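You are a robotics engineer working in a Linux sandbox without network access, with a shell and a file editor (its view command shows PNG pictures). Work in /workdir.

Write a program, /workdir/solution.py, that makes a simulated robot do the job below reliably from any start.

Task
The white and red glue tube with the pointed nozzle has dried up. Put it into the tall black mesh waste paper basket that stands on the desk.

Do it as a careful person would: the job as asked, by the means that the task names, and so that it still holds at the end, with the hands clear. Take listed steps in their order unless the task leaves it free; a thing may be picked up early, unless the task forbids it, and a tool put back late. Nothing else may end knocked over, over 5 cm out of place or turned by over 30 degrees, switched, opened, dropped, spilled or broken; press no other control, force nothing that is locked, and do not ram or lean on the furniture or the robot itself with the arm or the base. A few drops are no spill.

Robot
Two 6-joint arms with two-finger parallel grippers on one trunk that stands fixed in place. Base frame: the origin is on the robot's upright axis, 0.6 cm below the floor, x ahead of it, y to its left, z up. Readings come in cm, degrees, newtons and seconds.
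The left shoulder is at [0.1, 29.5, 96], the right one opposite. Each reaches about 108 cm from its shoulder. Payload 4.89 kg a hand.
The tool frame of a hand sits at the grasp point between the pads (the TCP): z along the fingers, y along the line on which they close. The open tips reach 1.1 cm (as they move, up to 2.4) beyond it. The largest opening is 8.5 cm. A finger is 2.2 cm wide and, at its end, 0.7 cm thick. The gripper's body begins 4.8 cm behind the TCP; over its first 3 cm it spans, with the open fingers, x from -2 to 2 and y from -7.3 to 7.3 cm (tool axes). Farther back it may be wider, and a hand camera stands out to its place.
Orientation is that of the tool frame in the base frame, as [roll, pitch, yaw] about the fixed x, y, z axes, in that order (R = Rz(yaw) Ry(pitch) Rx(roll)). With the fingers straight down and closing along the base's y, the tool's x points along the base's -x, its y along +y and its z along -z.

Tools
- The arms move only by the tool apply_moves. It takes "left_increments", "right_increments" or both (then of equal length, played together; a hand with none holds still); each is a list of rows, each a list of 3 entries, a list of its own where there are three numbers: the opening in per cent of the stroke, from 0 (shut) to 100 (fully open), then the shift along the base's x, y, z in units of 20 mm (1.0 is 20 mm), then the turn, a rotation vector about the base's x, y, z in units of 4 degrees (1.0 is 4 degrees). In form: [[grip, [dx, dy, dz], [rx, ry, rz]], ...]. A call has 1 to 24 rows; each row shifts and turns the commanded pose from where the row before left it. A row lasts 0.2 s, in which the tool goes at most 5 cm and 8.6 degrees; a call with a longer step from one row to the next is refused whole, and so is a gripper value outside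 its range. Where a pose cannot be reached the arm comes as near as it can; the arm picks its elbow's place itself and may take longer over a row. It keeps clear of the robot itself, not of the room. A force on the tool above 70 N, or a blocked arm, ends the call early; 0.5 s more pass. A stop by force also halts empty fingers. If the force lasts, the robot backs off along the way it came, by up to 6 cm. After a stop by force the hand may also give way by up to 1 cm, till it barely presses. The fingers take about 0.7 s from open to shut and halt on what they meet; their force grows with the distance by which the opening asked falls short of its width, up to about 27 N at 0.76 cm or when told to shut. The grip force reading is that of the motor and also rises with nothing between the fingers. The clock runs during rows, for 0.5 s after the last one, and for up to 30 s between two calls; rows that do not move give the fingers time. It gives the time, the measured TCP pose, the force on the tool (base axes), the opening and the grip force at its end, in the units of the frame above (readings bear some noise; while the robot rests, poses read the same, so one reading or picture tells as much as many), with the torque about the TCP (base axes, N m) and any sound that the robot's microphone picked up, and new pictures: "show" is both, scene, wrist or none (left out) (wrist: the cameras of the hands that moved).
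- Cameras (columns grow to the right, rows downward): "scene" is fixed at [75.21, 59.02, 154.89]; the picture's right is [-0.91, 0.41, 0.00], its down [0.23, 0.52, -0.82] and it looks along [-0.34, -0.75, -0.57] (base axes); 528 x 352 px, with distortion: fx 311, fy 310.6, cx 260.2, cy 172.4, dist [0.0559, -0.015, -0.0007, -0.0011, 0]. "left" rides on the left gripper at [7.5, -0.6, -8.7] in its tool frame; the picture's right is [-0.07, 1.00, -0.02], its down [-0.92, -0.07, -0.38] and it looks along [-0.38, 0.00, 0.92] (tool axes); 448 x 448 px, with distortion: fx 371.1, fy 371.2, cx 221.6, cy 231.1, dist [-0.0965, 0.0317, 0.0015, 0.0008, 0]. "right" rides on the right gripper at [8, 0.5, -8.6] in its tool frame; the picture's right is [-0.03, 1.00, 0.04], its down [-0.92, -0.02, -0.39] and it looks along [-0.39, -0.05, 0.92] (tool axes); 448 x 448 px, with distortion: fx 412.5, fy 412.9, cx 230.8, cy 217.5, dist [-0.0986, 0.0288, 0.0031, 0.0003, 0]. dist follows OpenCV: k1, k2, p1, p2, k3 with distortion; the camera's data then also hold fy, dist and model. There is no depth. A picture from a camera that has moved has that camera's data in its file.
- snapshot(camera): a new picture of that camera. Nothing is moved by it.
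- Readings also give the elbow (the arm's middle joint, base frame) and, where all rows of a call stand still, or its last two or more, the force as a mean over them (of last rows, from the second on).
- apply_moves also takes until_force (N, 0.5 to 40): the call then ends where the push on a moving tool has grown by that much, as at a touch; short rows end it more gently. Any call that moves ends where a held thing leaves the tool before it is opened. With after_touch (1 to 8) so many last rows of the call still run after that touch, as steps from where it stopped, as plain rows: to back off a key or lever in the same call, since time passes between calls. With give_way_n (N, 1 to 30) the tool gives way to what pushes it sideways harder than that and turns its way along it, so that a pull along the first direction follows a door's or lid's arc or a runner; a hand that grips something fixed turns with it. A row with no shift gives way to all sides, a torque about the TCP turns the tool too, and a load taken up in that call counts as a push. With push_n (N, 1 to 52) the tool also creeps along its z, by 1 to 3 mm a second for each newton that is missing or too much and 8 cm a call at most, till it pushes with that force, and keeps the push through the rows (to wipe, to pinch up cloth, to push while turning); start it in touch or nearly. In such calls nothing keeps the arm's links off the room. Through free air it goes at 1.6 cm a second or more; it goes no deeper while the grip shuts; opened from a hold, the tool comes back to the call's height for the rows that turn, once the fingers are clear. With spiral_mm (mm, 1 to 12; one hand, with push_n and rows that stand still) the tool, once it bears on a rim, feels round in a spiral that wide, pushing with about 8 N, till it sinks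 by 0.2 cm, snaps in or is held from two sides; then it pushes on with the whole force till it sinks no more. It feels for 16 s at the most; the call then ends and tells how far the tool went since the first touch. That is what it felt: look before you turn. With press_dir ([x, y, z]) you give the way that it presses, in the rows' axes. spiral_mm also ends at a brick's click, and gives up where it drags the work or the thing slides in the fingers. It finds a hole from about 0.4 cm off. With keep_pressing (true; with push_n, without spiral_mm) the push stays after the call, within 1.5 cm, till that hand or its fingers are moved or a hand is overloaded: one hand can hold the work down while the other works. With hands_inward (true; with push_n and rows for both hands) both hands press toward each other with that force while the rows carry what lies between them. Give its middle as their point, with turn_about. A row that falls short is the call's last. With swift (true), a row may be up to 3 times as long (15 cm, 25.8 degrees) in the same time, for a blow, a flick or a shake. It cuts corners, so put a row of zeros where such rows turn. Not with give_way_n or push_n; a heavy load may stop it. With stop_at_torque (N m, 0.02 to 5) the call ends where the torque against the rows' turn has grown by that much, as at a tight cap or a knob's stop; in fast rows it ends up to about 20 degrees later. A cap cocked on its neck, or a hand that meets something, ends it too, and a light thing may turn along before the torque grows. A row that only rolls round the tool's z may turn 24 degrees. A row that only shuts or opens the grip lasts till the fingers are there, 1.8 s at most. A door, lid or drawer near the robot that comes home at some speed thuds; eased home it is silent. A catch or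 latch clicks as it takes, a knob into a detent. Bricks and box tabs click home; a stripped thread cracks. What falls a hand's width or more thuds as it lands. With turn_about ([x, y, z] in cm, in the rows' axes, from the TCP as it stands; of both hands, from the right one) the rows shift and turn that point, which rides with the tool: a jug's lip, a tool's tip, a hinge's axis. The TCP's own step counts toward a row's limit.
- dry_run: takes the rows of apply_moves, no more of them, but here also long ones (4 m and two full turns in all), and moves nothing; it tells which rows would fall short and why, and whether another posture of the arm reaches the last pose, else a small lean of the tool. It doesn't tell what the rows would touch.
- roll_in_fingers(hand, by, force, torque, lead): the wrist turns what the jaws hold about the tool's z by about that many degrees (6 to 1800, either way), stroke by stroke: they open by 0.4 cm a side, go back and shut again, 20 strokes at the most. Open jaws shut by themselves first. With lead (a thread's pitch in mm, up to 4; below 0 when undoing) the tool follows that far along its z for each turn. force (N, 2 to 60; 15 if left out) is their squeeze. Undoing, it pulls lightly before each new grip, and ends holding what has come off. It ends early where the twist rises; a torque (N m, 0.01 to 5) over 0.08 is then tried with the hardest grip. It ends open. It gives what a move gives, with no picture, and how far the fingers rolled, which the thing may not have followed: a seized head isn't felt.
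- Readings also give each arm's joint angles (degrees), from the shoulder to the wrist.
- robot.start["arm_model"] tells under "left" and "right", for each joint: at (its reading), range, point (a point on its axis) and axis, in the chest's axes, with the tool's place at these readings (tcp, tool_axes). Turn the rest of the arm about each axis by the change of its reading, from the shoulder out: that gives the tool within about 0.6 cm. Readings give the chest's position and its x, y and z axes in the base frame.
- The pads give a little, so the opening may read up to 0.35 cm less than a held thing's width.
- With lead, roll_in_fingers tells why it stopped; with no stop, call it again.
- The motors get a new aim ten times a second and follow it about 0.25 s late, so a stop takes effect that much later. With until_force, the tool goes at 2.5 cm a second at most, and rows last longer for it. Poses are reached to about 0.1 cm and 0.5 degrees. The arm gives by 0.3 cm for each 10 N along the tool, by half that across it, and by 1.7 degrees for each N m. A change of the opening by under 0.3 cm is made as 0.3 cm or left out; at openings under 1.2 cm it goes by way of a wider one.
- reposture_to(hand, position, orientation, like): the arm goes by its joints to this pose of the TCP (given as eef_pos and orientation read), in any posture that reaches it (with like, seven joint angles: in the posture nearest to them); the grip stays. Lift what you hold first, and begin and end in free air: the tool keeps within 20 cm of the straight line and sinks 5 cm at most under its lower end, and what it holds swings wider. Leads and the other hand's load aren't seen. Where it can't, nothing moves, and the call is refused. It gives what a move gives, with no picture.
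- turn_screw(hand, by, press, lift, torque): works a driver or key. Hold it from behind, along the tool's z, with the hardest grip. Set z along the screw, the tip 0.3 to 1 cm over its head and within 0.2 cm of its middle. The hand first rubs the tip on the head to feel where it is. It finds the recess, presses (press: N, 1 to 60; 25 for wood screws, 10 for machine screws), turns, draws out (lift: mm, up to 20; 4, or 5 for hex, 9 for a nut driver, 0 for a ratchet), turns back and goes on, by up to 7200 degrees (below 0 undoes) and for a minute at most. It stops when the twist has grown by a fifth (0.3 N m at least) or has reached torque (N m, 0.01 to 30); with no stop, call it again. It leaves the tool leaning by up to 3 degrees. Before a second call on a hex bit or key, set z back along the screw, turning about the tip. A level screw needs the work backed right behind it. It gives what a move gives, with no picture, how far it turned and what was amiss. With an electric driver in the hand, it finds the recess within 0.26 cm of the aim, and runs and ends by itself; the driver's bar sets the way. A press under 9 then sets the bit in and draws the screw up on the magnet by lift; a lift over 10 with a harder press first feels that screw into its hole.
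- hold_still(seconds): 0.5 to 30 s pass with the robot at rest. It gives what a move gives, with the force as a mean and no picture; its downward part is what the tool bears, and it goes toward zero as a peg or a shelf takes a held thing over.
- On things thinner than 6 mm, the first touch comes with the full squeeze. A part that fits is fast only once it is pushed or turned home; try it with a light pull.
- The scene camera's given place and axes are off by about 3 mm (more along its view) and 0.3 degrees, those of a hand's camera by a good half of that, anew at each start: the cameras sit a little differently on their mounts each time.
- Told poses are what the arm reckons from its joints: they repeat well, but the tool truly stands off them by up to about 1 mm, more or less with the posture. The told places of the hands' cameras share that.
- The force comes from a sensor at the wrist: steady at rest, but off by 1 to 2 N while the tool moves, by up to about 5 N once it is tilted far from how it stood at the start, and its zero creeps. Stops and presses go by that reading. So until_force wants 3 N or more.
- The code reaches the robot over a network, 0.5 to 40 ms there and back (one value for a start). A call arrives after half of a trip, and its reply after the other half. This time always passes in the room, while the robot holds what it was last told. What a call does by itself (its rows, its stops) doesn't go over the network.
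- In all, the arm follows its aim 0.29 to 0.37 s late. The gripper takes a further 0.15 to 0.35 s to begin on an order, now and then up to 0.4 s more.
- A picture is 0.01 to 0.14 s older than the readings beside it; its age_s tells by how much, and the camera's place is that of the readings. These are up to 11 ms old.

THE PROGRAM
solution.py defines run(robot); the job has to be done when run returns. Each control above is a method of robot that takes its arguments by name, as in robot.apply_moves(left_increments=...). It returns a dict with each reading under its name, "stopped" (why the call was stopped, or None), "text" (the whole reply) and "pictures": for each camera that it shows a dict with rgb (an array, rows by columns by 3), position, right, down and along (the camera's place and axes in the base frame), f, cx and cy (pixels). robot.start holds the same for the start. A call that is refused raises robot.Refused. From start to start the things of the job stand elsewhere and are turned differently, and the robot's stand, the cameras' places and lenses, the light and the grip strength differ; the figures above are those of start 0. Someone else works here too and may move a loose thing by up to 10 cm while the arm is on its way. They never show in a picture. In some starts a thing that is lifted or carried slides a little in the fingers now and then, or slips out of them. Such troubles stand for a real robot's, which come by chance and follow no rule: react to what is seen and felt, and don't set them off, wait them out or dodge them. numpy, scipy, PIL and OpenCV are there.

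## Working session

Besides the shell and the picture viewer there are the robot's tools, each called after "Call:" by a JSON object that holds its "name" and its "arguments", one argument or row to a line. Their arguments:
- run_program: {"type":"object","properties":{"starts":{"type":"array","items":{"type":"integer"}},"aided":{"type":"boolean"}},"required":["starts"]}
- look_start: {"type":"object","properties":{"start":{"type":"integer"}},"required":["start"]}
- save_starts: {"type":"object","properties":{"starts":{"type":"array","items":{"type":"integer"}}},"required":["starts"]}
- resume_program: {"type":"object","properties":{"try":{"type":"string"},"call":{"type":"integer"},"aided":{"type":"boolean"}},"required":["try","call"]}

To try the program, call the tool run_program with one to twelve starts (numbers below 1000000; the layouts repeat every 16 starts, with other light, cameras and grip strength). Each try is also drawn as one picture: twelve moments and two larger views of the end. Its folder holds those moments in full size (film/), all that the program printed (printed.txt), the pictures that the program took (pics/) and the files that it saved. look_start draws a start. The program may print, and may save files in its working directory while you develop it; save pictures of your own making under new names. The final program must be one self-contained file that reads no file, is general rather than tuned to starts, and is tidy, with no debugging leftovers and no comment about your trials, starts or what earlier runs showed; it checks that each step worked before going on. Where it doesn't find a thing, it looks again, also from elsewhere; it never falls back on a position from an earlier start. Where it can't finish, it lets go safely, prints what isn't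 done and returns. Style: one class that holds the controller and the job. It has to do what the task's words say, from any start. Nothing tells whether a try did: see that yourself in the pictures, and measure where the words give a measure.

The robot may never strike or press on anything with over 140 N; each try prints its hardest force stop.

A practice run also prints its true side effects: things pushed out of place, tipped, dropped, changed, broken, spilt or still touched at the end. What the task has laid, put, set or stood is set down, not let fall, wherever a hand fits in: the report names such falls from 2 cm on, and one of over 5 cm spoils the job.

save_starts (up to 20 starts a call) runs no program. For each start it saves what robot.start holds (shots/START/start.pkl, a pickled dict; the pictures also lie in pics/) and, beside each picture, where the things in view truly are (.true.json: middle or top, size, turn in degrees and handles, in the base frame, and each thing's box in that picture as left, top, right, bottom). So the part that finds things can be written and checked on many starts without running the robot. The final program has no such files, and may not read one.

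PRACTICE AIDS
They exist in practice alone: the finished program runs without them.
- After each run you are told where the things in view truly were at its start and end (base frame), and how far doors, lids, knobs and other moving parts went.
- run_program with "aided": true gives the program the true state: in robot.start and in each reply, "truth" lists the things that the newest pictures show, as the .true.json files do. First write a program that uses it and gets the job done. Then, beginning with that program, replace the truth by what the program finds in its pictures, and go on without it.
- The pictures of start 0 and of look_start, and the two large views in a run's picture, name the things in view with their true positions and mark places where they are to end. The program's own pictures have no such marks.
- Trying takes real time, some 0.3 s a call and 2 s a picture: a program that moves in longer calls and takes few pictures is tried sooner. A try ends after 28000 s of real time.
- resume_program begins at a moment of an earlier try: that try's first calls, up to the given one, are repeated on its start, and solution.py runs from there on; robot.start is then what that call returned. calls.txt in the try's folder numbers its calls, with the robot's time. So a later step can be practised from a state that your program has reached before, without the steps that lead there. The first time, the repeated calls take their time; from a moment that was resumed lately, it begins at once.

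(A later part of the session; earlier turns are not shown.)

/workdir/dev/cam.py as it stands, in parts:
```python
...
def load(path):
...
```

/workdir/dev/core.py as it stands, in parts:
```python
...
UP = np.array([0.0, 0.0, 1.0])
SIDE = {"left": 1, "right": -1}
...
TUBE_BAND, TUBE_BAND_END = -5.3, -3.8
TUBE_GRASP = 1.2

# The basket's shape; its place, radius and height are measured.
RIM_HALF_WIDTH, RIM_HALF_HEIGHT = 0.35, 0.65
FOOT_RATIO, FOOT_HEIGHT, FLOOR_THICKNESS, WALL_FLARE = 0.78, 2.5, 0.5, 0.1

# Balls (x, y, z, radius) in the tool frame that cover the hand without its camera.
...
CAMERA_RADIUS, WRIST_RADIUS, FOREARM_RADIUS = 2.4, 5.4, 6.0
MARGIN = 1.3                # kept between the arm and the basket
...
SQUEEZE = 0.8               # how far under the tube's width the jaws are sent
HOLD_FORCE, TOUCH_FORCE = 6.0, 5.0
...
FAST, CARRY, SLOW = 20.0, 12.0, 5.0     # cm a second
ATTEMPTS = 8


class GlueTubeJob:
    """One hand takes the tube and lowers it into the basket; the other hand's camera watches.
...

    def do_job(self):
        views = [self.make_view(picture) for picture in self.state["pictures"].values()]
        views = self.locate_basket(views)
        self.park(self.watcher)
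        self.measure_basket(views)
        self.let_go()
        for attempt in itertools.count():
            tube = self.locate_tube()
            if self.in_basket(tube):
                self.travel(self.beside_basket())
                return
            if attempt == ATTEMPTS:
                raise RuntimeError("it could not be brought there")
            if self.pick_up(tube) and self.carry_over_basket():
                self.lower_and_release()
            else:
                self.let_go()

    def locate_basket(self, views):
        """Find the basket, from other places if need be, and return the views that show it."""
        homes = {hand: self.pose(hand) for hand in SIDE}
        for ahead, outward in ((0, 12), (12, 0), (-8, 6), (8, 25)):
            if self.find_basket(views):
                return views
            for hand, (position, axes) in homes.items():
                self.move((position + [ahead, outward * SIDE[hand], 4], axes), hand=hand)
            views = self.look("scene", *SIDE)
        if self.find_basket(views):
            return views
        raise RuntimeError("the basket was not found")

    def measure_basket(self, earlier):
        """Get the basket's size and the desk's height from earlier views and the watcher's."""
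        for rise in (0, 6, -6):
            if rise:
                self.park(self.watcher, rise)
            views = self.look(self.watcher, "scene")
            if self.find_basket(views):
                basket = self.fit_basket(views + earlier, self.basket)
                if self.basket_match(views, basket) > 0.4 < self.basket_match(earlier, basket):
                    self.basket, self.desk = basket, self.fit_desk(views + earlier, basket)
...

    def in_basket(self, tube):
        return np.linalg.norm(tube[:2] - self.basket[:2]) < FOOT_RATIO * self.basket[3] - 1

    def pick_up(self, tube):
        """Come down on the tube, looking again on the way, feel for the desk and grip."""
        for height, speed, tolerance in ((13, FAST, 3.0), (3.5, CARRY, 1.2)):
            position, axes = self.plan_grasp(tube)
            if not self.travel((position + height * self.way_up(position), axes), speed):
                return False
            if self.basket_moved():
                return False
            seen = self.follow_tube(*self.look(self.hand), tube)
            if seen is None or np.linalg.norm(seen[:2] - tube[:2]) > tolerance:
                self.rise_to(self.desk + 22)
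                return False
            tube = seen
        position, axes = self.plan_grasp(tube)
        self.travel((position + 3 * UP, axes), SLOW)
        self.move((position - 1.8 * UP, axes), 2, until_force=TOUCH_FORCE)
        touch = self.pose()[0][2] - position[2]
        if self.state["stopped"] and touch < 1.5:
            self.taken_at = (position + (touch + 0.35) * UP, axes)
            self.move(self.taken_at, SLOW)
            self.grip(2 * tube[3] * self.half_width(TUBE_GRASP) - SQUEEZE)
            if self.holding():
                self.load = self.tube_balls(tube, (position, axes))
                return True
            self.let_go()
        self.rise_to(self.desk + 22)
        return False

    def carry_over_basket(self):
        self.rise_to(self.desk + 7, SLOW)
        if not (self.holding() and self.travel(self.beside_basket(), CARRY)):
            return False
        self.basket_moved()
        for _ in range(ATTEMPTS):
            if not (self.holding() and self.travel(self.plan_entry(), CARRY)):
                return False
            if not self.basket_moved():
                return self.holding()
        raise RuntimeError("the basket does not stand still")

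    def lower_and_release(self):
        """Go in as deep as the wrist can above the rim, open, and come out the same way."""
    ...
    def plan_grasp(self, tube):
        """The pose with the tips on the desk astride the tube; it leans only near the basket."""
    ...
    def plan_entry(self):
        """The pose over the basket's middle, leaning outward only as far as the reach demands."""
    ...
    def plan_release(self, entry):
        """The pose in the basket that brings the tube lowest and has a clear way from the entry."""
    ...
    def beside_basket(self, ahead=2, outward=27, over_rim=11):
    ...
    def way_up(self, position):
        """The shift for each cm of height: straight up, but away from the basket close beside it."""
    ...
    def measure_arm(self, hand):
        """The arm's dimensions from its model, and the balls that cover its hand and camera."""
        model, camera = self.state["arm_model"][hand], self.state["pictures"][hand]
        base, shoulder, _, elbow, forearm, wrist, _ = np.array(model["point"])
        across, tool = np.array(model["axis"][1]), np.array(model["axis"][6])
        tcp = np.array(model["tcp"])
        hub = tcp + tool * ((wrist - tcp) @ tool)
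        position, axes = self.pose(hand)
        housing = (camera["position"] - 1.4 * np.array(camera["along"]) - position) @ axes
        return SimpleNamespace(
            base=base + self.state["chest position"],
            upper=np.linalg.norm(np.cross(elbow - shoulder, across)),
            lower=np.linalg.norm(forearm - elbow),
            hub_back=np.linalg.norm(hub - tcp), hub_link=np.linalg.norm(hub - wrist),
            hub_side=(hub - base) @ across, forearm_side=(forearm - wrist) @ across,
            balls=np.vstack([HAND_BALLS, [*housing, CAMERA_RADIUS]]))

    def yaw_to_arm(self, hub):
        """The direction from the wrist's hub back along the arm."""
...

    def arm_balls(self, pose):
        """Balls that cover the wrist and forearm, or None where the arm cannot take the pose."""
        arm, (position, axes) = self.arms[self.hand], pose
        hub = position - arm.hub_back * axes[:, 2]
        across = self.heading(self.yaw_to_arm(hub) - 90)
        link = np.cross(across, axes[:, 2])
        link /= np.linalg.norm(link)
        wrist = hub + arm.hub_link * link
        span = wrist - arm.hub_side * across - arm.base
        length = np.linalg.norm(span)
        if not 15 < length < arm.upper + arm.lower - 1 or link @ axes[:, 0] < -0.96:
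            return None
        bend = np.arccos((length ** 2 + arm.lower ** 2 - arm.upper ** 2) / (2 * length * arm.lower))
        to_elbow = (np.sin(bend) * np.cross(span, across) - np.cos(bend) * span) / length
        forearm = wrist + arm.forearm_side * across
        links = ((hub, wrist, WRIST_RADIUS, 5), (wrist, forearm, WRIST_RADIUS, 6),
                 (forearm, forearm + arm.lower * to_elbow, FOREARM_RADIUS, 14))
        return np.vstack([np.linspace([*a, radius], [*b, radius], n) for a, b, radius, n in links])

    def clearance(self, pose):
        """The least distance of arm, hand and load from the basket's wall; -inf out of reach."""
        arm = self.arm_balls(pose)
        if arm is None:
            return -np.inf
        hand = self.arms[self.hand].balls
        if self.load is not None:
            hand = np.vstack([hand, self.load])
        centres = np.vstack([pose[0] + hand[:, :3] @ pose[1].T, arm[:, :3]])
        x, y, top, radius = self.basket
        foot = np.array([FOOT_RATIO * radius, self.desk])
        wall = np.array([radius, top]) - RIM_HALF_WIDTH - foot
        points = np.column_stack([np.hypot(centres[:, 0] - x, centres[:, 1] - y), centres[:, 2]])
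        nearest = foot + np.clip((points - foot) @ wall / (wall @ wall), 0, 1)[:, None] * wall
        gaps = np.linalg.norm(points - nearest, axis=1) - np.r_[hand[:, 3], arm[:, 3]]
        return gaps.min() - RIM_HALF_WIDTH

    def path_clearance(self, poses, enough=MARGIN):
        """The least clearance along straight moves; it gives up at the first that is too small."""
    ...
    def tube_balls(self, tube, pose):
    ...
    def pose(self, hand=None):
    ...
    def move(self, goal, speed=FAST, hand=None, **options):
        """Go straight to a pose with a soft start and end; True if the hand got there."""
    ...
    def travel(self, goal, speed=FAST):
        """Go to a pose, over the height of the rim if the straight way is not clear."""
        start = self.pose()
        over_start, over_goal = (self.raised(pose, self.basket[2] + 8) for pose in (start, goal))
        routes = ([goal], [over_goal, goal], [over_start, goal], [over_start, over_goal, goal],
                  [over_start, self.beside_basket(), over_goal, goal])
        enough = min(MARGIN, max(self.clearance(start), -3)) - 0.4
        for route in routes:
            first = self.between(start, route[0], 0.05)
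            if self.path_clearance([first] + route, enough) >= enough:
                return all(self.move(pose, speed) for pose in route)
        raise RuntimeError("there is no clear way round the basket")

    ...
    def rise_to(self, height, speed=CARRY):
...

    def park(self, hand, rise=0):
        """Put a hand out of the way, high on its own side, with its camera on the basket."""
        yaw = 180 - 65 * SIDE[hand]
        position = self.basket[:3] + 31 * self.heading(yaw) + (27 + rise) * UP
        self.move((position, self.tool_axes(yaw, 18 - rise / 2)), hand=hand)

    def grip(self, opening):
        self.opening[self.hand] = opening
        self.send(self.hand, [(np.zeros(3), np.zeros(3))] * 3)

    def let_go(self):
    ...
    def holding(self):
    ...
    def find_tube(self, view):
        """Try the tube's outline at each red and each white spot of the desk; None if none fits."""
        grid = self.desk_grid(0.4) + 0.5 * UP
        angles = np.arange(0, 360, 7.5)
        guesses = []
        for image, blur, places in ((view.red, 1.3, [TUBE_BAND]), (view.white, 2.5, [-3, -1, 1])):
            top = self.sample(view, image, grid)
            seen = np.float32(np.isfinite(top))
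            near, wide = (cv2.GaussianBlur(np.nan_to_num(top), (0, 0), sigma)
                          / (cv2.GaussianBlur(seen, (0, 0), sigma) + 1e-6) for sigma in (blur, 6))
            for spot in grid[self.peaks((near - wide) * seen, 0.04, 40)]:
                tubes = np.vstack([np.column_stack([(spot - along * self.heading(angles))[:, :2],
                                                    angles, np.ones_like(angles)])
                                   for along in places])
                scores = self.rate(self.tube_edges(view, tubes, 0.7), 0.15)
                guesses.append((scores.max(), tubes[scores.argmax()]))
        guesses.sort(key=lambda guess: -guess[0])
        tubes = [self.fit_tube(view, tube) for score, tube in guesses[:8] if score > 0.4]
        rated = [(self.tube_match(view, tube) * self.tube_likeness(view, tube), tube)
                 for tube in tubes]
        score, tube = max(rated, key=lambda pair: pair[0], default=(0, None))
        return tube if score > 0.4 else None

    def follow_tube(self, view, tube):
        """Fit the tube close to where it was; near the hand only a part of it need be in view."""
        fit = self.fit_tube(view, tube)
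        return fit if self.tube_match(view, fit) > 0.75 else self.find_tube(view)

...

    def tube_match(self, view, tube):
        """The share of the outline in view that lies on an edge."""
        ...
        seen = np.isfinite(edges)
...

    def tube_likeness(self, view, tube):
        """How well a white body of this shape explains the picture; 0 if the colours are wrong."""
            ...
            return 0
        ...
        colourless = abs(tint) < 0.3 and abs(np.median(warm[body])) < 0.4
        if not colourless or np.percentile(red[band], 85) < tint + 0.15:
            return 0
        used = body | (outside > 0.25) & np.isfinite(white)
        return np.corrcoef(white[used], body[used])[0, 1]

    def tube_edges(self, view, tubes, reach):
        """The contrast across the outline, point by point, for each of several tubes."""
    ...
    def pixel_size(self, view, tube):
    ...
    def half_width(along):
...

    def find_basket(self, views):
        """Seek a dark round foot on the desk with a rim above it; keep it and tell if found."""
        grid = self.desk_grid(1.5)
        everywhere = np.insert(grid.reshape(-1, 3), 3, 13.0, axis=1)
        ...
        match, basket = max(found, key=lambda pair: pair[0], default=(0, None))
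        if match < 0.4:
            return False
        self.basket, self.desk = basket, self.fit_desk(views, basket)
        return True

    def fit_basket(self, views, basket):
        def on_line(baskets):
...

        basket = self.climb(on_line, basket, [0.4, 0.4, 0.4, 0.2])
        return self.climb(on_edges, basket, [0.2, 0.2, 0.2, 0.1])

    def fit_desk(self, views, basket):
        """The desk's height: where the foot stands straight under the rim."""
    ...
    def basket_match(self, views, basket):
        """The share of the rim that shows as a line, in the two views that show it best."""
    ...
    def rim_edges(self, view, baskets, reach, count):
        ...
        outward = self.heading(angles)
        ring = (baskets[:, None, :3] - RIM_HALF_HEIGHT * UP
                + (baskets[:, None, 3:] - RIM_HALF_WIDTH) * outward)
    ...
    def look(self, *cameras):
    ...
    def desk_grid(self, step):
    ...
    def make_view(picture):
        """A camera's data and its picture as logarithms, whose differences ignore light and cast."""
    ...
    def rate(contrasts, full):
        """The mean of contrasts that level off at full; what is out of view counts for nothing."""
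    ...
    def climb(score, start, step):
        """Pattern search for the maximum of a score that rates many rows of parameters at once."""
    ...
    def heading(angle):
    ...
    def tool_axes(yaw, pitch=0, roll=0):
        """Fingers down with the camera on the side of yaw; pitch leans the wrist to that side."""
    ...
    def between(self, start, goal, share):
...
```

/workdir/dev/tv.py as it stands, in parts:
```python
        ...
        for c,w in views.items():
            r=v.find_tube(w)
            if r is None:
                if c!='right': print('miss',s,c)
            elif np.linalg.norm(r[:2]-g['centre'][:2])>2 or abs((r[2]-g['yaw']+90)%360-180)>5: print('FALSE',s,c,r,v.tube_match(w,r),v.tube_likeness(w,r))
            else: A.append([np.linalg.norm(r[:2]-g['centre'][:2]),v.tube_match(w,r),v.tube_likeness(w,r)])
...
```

```bash
cd /workdir; python3 - <<'E'
s=open('dev/core.py').read()
def sub(start,end,new):
    global s
    a=s.index(start); b=s.index(end,a); s=s[:a]+new+s[b:]
def rep(a,b):
    global s
    assert s.count(a)==1,(a,s.count(a)); s=s.replace(a,b)
sub("    def do_job","    def in_basket",'''    def do_job(self):
        self.measure_basket(self.locate_basket())
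        for attempt in itertools.count():
            tube = self.locate_tube()
            if self.in_basket(tube):
                self.travel(self.beside_basket())
                return
            if attempt == ATTEMPTS:
                raise RuntimeError("it could not be brought there")
            self.choose_hand(tube)
            if self.pick_up(tube) and self.carry_over_basket():
                self.lower_and_release()
            else:
                self.let_go()

    def locate_basket(self):
        """Find the basket, from other places if need be, and return the watcher's view."""
        cameras = (self.watcher, self.hand, "scene")
        views = [self.make_view(self.state["pictures"][camera]) for camera in cameras]
        homes = {hand: self.pose(hand) for hand in SIDE}
        shifts = [(0, 12), (12, 0), (-8, 6), (8, 25)]
        while (basket := self.find_basket(views)) is None:
            if not shifts:
                raise RuntimeError("the basket was not found")
            ahead, outward = shifts.pop(0)
            for hand, (position, axes) in homes.items():
                self.move((position + [ahead, outward * SIDE[hand], 4], axes), hand=hand)
            views = self.look(*cameras)
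        self.basket, self.desk = basket, self.fit_desk(views, basket)
        return views[0]

    def measure_basket(self, earlier):
        """Measure the basket in two views that the watcher's camera takes from different places."""
        for distance in (WATCH_DISTANCE, 12) * 3:
            self.park(self.watcher, distance)
            views = self.look(self.watcher) + [earlier]
            basket = self.find_basket(views)
            if basket is not None and all(self.basket_match([v], basket) > 0.45 for v in views):
                self.basket, self.desk = basket, (self.desk + self.fit_desk(views, basket)) / 2
                if distance != WATCH_DISTANCE:
                    self.park(self.watcher)
                return
            earlier = views[0]
            basket = self.find_basket([earlier] + self.look("scene"))
            if basket is not None:
                self.basket = basket
        raise RuntimeError("the basket could not be measured")

    def basket_moved(self):
        """Look whether the basket still stands where it stood, and follow it if not."""
        before = self.basket[:2]
        for farther in (0, 4, -4, 8):
            views = self.look(self.watcher)
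            basket = self.fit_basket(views, self.basket, sized=True)
            if self.basket_match(views, basket) > 0.5:
                self.basket = basket
                return np.linalg.norm(basket[:2] - before) > 0.6
            basket = self.find_basket(views + self.look("scene", self.hand))
            if basket is not None:
                self.basket = np.r_[basket[:2], self.basket[2:]]
            self.park(self.watcher, WATCH_DISTANCE + farther)
        raise RuntimeError("the basket was lost from sight")

    def locate_tube(self):
        """Find the tube on the desk or in the basket, from other places if need be."""
        lookouts = [(0, 28), (-6, 10), (-10, 42), (12, 35), (-12, 22)]
        while True:
            sightings = []
            for camera in (self.hand, "scene", self.watcher):
                sightings.append(self.find_tube(*self.look(camera)))
                score, tube = max(sightings, key=lambda sighting: sighting[0])
                if score > TUBE_CERTAIN:
                    return tube
            if score > (TUBE_LIKELY if lookouts else TUBE_POSSIBLE):
                return tube
            if not lookouts:
                raise RuntimeError("the tube was not found")
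            self.basket_moved()
            lookout = self.beside_basket(*lookouts.pop(0), over_rim=14)
            if self.clearance(lookout) >= MARGIN:
                self.travel(lookout)

    def choose_hand(self, tube):
        """Work with the hand on whose side of the basket the tube lies, and open it."""
        if (tube[1] - self.basket[1]) * SIDE[self.hand] < 0:
            self.travel(self.beside_basket())
            self.park(self.hand)
            self.hand, self.watcher = self.watcher, self.hand
        self.let_go()

''')
sub("    def pick_up","    def carry_over",'''    def pick_up(self, tube):
        tube = self.come_over(tube)
        if tube is not None and self.feel_and_grip(tube):
            return True
        self.let_go()
        self.rise_to(self.desk + 30)
        return False

    def come_over(self, tube):
        """Come down over the tube in stages, looking anew at each; None if things have moved."""
        for height, speed, tolerance in ((14, FAST, 3.0), (4, CARRY, 1.2)):
            position, axes = self.plan_grasp(tube)
            arrived = self.travel((position + height * self.way_up(position), axes), speed)
            if self.basket_moved() or not arrived:
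                return None
            tube = self.follow_tube(tube, tolerance)
            if tube is None:
                return None
        return tube

    def feel_and_grip(self, tube):
        """Touch the desk on both sides of the tube, ease off it and grip without crushing."""
        position, axes = self.plan_grasp(tube)
        if not self.travel((position + 3.3 * UP, axes), SLOW):
            return False
        self.move((position - 2 * UP, axes), 2, until_force=TOUCH_FORCE)
        higher = self.pose()[0][2] - position[2]
        if not self.state["stopped"] or higher > 1.6:
            return False
        self.taken_at = (position + (higher + 0.35) * UP, axes)
        self.move(self.taken_at, SLOW)
        if self.follow_tube(tube, 1.2, sized=True) is None:
            return False
        self.grip(2 * tube[3] * self.half_width(TUBE_GRASP) - SQUEEZE)
        self.load = self.tube_balls(tube, (position + 0.35 * UP, axes))
        return self.holding()

''')
sub("    def follow_tube","    def tube_match",'''    def follow_tube(self, tube, tolerance, sized=False):
        """The tube as the hand's camera sees it now; None if it is not about where it was."""
        view, = self.look(self.hand)
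        seen = self.fit_tube(view, tube, sized)
        if self.tube_match(view, seen) < (0.65 if sized else 0.8):
            score, seen = self.find_tube(view)
            if score < TUBE_POSSIBLE:
                return None
        return seen if np.linalg.norm(seen[:2] - tube[:2]) < tolerance else None

    def fit_tube(self, view, tube, sized=False):
        for reach, step in ((0.6, 0.4), (max(0.15, 1.5 * self.pixel_size(view, tube)), 0.16)):
            tube = self.climb(lambda tubes: self.rate(self.tube_edges(view, tubes, reach), 0.6),
                              tube, step * np.array([1, 1, 10, 0 if sized else 0.1]))
        return tube

''')
rep('''        rated = [(self.tube_match(view, tube) * self.tube_likeness(view, tube), tube)
                 for tube in tubes]
        score, tube = max(rated, key=lambda pair: pair[0], default=(0, None))
        return tube if score > 0.4 else None''','''        rated = [(self.tube_match(view, tube) * self.tube_likeness(view, tube), tube)
                 for tube in tubes]
        return max(rated, key=lambda pair: pair[0], default=(0, None))''')
rep('"""Try the tube\'s outline at each red and each white spot of the desk; None if none fits."""','"""Try the tube\'s outline at each red or white spot of the desk; the best (score, tube)."""')
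rep('''        if not colourless or np.percentile(red[band], 85) < tint + 0.15:
            return 0
        used = body | (outside > 0.25) & np.isfinite(white)
        return np.corrcoef(white[used], body[used])[0, 1]''','''        around = (outside > 0.25) & np.isfinite(white)
        redness = np.percentile(red[band], 85) - max(tint, np.median(red[around]))
        if not colourless or redness < 0.05:
            return 0
        used = body | around
        return np.corrcoef(white[used], body[used])[0, 1] * min(0.7 + redness, 1)''')
sub("    def find_basket","        grid = self.desk_grid(1.5)",'''    def find_basket(self, views):
        """Seek a dark round foot on the desk with a rim above it; None if there is none."""
''')
rep('''        if match < 0.4:
            return False
        self.basket, self.desk = basket, self.fit_desk(views, basket)
        return True
''','''        return basket if match > 0.38 else None
''')
rep("def fit_basket(self, views, basket):","def fit_basket(self, views, basket, sized=False):")
rep('''        basket = self.climb(on_line, basket, [0.4, 0.4, 0.4, 0.2])
        return self.climb(on_edges, basket, [0.2, 0.2, 0.2, 0.1])''','''        shifts = np.arange(-1.6, 1.7, 0.4)
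        nearby = basket + np.array(list(itertools.product(shifts, shifts, [0], [0])))
        step = np.array([1, 1, 0, 0] if sized else [1, 1, 1, 0.5])
        basket = self.climb(on_line, nearby[on_line(nearby).argmax()], 0.4 * step)
        return self.climb(on_edges, basket, 0.2 * step)''')
rep("baskets[:, None, :3] - RIM_HALF_HEIGHT * UP","baskets[:, None, :3] - RIM_DROP * UP")
rep("RIM_HALF_WIDTH, RIM_HALF_HEIGHT = 0.35, 0.65\n","RIM_HALF_WIDTH, RIM_HALF_HEIGHT = 0.35, 0.65\nRIM_DROP = 1.1              # from the basket's top to the middle of the rim's dark band\n")
rep("TUBE_GRASP = 1.2\n","TUBE_GRASP = 1.2\nTUBE_CERTAIN, TUBE_LIKELY, TUBE_POSSIBLE = 0.82, 0.72, 0.55     # scores of a sighting\n")
rep("ATTEMPTS = 8\n","WATCH_DISTANCE = 31.0\nATTEMPTS = 8\n")
sub("    def park","    def grip",'''    def park(self, hand, distance=WATCH_DISTANCE):
        """Put a hand out of the way, high on its own side, with its camera on the basket."""
        yaw = 180 - 65 * SIDE[hand]
        position = self.basket[:3] + distance * self.heading(yaw) + 27 * UP
        self.move((position, self.tool_axes(yaw, distance - 10)), hand=hand)

''')
sub("    def arm_balls","    def clearance",'''    def arm_balls(self, pose):
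        """Balls that cover the wrist and forearm, and how far the arm is from its limits."""
        arm, (position, axes) = self.arms[self.hand], pose
        hub = position - arm.hub_back * axes[:, 2]
        across = self.heading(self.yaw_to_arm(hub) - 90)
        link = np.cross(across, axes[:, 2])
        link /= np.linalg.norm(link)
        wrist = hub + arm.hub_link * link
        span = wrist - arm.hub_side * across - arm.base
        length = np.linalg.norm(span)
        cos = np.clip((length ** 2 + arm.lower ** 2 - arm.upper ** 2) / (2 * length * arm.lower), -1, 1)
        to_elbow = (np.sqrt(1 - cos ** 2) * np.cross(span, across) - cos * span) / length
        forearm = wrist + arm.forearm_side * across
        links = ((hub, wrist, WRIST_RADIUS, 5), (wrist, forearm, WRIST_RADIUS, 6),
                 (forearm, forearm + arm.lower * to_elbow, FOREARM_RADIUS, 14))
        balls = np.vstack([np.linspace([*a, radius], [*b, radius], n) for a, b, radius, n in links])
        twist = np.degrees(np.arccos(np.clip(link @ axes[:, 0], -1, 1)))
        return balls, min(arm.upper + arm.lower - length, (arm.twist_limit - twist) / 8)

''')
rep('''        """The least distance of arm, hand and load from the basket's wall; -inf out of reach."""
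        arm = self.arm_balls(pose)
        if arm is None:
            return -np.inf
''','''        """The least room that arm, hand and load have, to the basket's wall or the arm's limits."""
        arm, slack = self.arm_balls(pose)
''')
rep("return gaps.min() - RIM_HALF_WIDTH","return min(gaps.min() - RIM_HALF_WIDTH, slack)")
rep("            balls=np.vstack([HAND","            twist_limit=model[\"range\"][6][1],\n            balls=np.vstack([HAND")
rep('''        enough = min(MARGIN, max(self.clearance(start), -3)) - 0.4
        for route in routes:
            first = self.between(start, route[0], 0.05)
            if self.path_clearance([first] + route, enough) >= enough:
                return all(self.move(pose, speed) for pose in route)
''','''        at_ends = min(self.clearance(start), self.clearance(goal))
        for margin, route in itertools.product((3 * MARGIN, MARGIN), routes):
            enough = min(margin, at_ends) - 0.4
            if self.path_clearance([start] + route, enough) >= enough:
                return all(self.move(pose, speed) for pose in route)
''')
open('dev/core.py','w').write(s)
s=open('dev/tv.py').read()
s=s.replace("r=v.find_tube(w)","sc,r=v.find_tube(w); r=r if sc>.45 else None").replace("v.tube_match(w,r),v.tube_likeness(w,r)","sc")
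open('dev/tv.py','w').write(s)
E
cat > dev/debug.py <<'E'


# ======== development wrapper ========
import time as _time
np.set_printoptions(precision=2, suppress=True, linewidth=250)
def _log(*a):
    with open('log.txt', 'a') as f: print(*a, file=f)
def _fmt(v):
    if isinstance(v, SimpleNamespace): return 'view'
    if isinstance(v, np.ndarray) and v.shape == (3, 3): return 'R' + str(Rotation.from_matrix(v).as_euler('xyz', degrees=True).round())
    if isinstance(v, (list, tuple)): return '(' + ' '.join(_fmt(x) for x in v) + ')'
    if isinstance(v, (float, np.floating)): return '%.2f' % v
    return str(v)
class _Spy:
    def __init__(s, r): s.r = r; s.start = r.start; s.Refused = r.Refused; s.keys = set(r.start); s.T = {}; s.truth(r.start)
    def truth(s, st):
        T = [t for t in st.get('truth') or [] if t['name'] in ('glue tube', 'waste paper basket')]
        for t in T: s.T[t['name'][0]] = t
        return [(t['name'][0], t['centre'], t.get('yaw', 0) + 90, t.get('tilt')) if t['name'][0] == 'g' else ('w', t['centre'][:2], t['foot_top_z'], t['size'][0] / 2) for t in T] or ''
    def snapshot(s, **k):
        st = s.r.snapshot(**k); _log('      snap', k['camera'], s.truth(st)); return st
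    def apply_moves(s, **k):
        st = s.r.apply_moves(**k); h = 'left' if 'left_increments' in k else 'right'
        extra = {a: b for a, b in st.items() if a not in s.keys and 'mean force' not in a and 'joints allow' not in a}
        stop = st['stopped'] or ''
        if 'as was asked' in stop: stop = 'TOUCH'
        _log('    mv', h[0], st['t'], st[h + '_eef_pos'], st[h + '_orientation'], 'F', st[h + '_wrist_force'], 'g', st[h + '_finger_gap'], st[h + '_finger_force'], stop, extra or '')
        if extra and 'heard' not in extra or stop not in ('', 'TOUCH'): print('EVENT', st['t'], st[h + '_eef_pos'], stop[:110], extra or '')
        return st
def _trace(name):
    f = getattr(GlueTubeJob, name)
    def g(self, *a, **k):
        t = _time.process_time(); r = f(self, *a, **k)
        more = (self.basket, self.desk) if 'basket' in name else ''
        _log(name, '->', _fmt(r), _fmt(more), '%.1fs' % (_time.process_time() - t))
        if name == 'plan_release':
            low = r[0][2] + np.min(self.load[:, :3] @ r[1][2] - self.load[:, 3]) - self.desk - .5
            print('release', _fmt(r), 'gap %.1f' % low)
        if name in ('pick_up', 'carry_over_basket') and not r: print('FAILED', name, self.state['t'])
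        if name == 'basket_moved' and r: print('BASKET MOVED', self.basket)
        return r
    setattr(GlueTubeJob, name, g)
for _n in ('locate_basket', 'measure_basket', 'basket_moved', 'locate_tube', 'find_tube', 'follow_tube', 'pick_up', 'carry_over_basket', 'plan_grasp', 'plan_entry', 'plan_release'): _trace(_n)
def _scores(name, caller):
    import sys
    f = getattr(GlueTubeJob, name)
    def g(self, *a, **k):
        r = f(self, *a, **k)
        if sys._getframe(1).f_code.co_name in caller: _log('      ', name, '%.2f' % r)
        return r
    setattr(GlueTubeJob, name, g)
_scores('tube_match', ('follow_tube',)); _scores('basket_match', ('basket_moved', '<genexpr>'))
def run(robot):
    GlueTubeJob(_Spy(robot)).run()
E
cat dev/core.py dev/debug.py > solution.py
cat > dev/tp.py <<'E'
import sys,pickle,json,time,numpy as np
from core import *
np.set_printoptions(precision=1,suppress=True,linewidth=200)
E=lambda R:Rotation.from_matrix(R).as_euler('xyz',degrees=True).round()
for s in range(16):
    d=pickle.load(open(f'shots/{s}/start.pkl','rb'))
    T={t['name']:t for c in ('scene','left','right') for t in json.load(open(f'shots/{s}/pics/000_{c}.true.json'))['things']}
    g,b=T['glue tube'],T['waste paper basket']
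    v=GlueTubeJob(SimpleNamespace(start=d)); v.basket=np.array(b['centre'][:2]+[b['foot_top_z'][1],b['size'][0]/2]); v.desk=b['foot_top_z'][0]
    if s==0:
        print({k:(x if k!='balls' else x[-1]) for k,x in vars(v.arms['left']).items()})
        for h in ('right','left'):
            v.hand=h; B,sl=v.arm_balls(v.pose()); print(B[[0,4,10,-1]],sl,np.array(d['arm_model'][h]['point'])[3:6]+[0,0,96])
    t0=np.array(g['centre'][:2]+[g['yaw']+90,g['size'][1]/12.5]); t=time.time()
    p=v.plan_grasp(t0); v.load=v.tube_balls(t0,(p[0]+.35*UP,p[1])); e=v.plan_entry(); r=v.plan_release(e)
    print(s,p[0],E(p[1]),'entry',E(e[1]),'rel',r[0]-v.basket[:3],E(r[1]),'gap %.1f'%(r[0][2]+np.min(v.load[:,:3]@r[1][2]-v.load[:,3])-v.desk-.5),'%.1fs'%(time.time()-t))
E
python3 dev/tv.py t > dev/t.txt 2>&1 & python3 dev/tp.py; wait; cat dev/t.txt
```

```text
{'base': array([ 6., 42., 96.]), 'upper': np.float64(42.495822823711244), 'lower': np.float64(39.19869768244858), 'hub_back': np.float64(24.21019774193736), 'hub_link': np.float64(9.990688784789418), 'hub_side': np.float64(-13.399209649279122), 'forearm_side': np.float64(12.70459), 'twist_limit': 175.0, 'balls': array([ 8.1, -0.6, -9.8,  2.4])}
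[[ 36.1 -14.2 156.9   5.4]
 [ 26.9 -18.2 156.9   5.4]
 [ 32.  -29.9 156.9   5.4]
 [  0.5 -43.7 138.1   6. ]] 14.398484054611302 [[  0.5 -43.6 138.1]
 [ 32.  -29.9 156.9]
 [ 26.9 -18.2 156.9]]
[[ 36.6  12.8 150.7   5.4]
 [ 27.6  17.1 150.7   5.4]
 [ 33.   28.5 150.7   5.4]
 [ -0.5  44.3 137.9   6. ]] 18.727962936999464 [[ -0.6  44.3 137.9]
 [ 33.   28.5 150.7]
 [ 27.6  17.  150.7]]
0 [53.5 13.1 78.7] [180.   0. 127.] entry [180.   0. 139.] rel [  0.    0.  -18.5] [-180.  -15.  139.] gap 9.1 0.2s
1 [49.5 17.6 77.7] [ 180.    0. -148.] entry [180.   0. 143.] rel [ -1.6   1.2 -18.5] [180. -20. 143.] gap 4.3 0.1s
2 [45.  17.6 77.3] [180.   0.  99.] entry [180.   0. 140.] rel [ -1.5   1.3 -18.5] [180. -20. 140.] gap 4.5 0.1s
3 [57.4 15.4 78.6] [ 180.    0. -125.] entry [180.   0. 137.] rel [ -0.7   0.7 -18.5] [180. -20. 137.] gap 6.0 0.1s
4 [51.1 25.2 77.4] [180.  -0. 124.] entry [180.   0. 144.] rel [ -0.8   0.6 -18.5] [180. -20. 144.] gap 6.6 0.1s
5 [39.2 14.4 79. ] [180.   0. 109.] entry [180.   0. 139.] rel [ -0.8   0.7 -18.5] [180. -20. 139.] gap 3.9 0.1s
6 [54.  26.  77.1] [-180.    0.  -92.] entry [180.   0. 145.] rel [ -1.6   1.1 -18.5] [180. -20. 145.] gap 4.0 0.1s
7 [42.4 22.2 78.6] [180.   0. 142.] entry [180.   0. 144.] rel [  0.    0.  -18.5] [180. -15. 144.] gap 5.7 0.2s
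8 [54.  15.3 78.8] [180.   0. 147.] entry [180.   0. 143.] rel [  0.    0.  -18.5] [180. -15. 143.] gap 8.5 0.2s
9 [60.9 12.  78.4] [180.   0.  95.] entry [180.   5. 136.] rel [ -0.7   0.7 -18.5] [180. -20. 136.] gap 5.4 0.1s
10 [42.6 13.  77.9] [180.   0.  92.] entry [180.   0. 141.] rel [ -0.8   0.6 -18.5] [180. -20. 141.] gap 4.2 0.1s
11 [51.7  6.6 79. ] [180.   0. 174.] entry [180.   0. 139.] rel [  0.    0.  -18.5] [180. -15. 139.] gap 8.1 0.2s
12 [53.8 11.7 77.9] [ 180.    0. -125.] entry [180.   5. 135.] rel [  0.    0.  -18.5] [180. -15. 135.] gap 8.6 0.2s
13 [41.4 25.6 77.5] [180.   0. -93.] entry [180.   0. 139.] rel [ -0.8   0.7 -18.5] [180. -20. 139.] gap 3.5 0.1s
14 [40.7 25.5 78.1] [ 180.    0. -175.] entry [180.   5. 134.] rel [ -0.7   0.7 -18.5] [180. -20. 134.] gap 4.9 0.1s
15 [50.9  0.1 77.5] [180.   0. 175.] entry [180.  10. 135.] rel [  0.    0.  -18.5] [180. -15. 135.] gap 8.4 0.2s
miss 23 left
FALSE 32 right [ 88.74   2.54 282.     0.8 ] 0.5957196849834415
miss 37 left
FALSE 37 right [ 80.08   8.04 177.     0.99] 0.4684642958308419
FALSE 49 right [ 88.59   5.02 281.8    1.09] 0.48166071407206285
FALSE 55 right [ 84.39  11.52 289.7    0.84] 0.5807453537845205
miss 67 scene
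time 0.669874906539917 176
[[0.04 0.57]
 [0.1  0.76]
 [0.37 0.96]
 [1.06 0.98]
 [1.44 0.99]]
```

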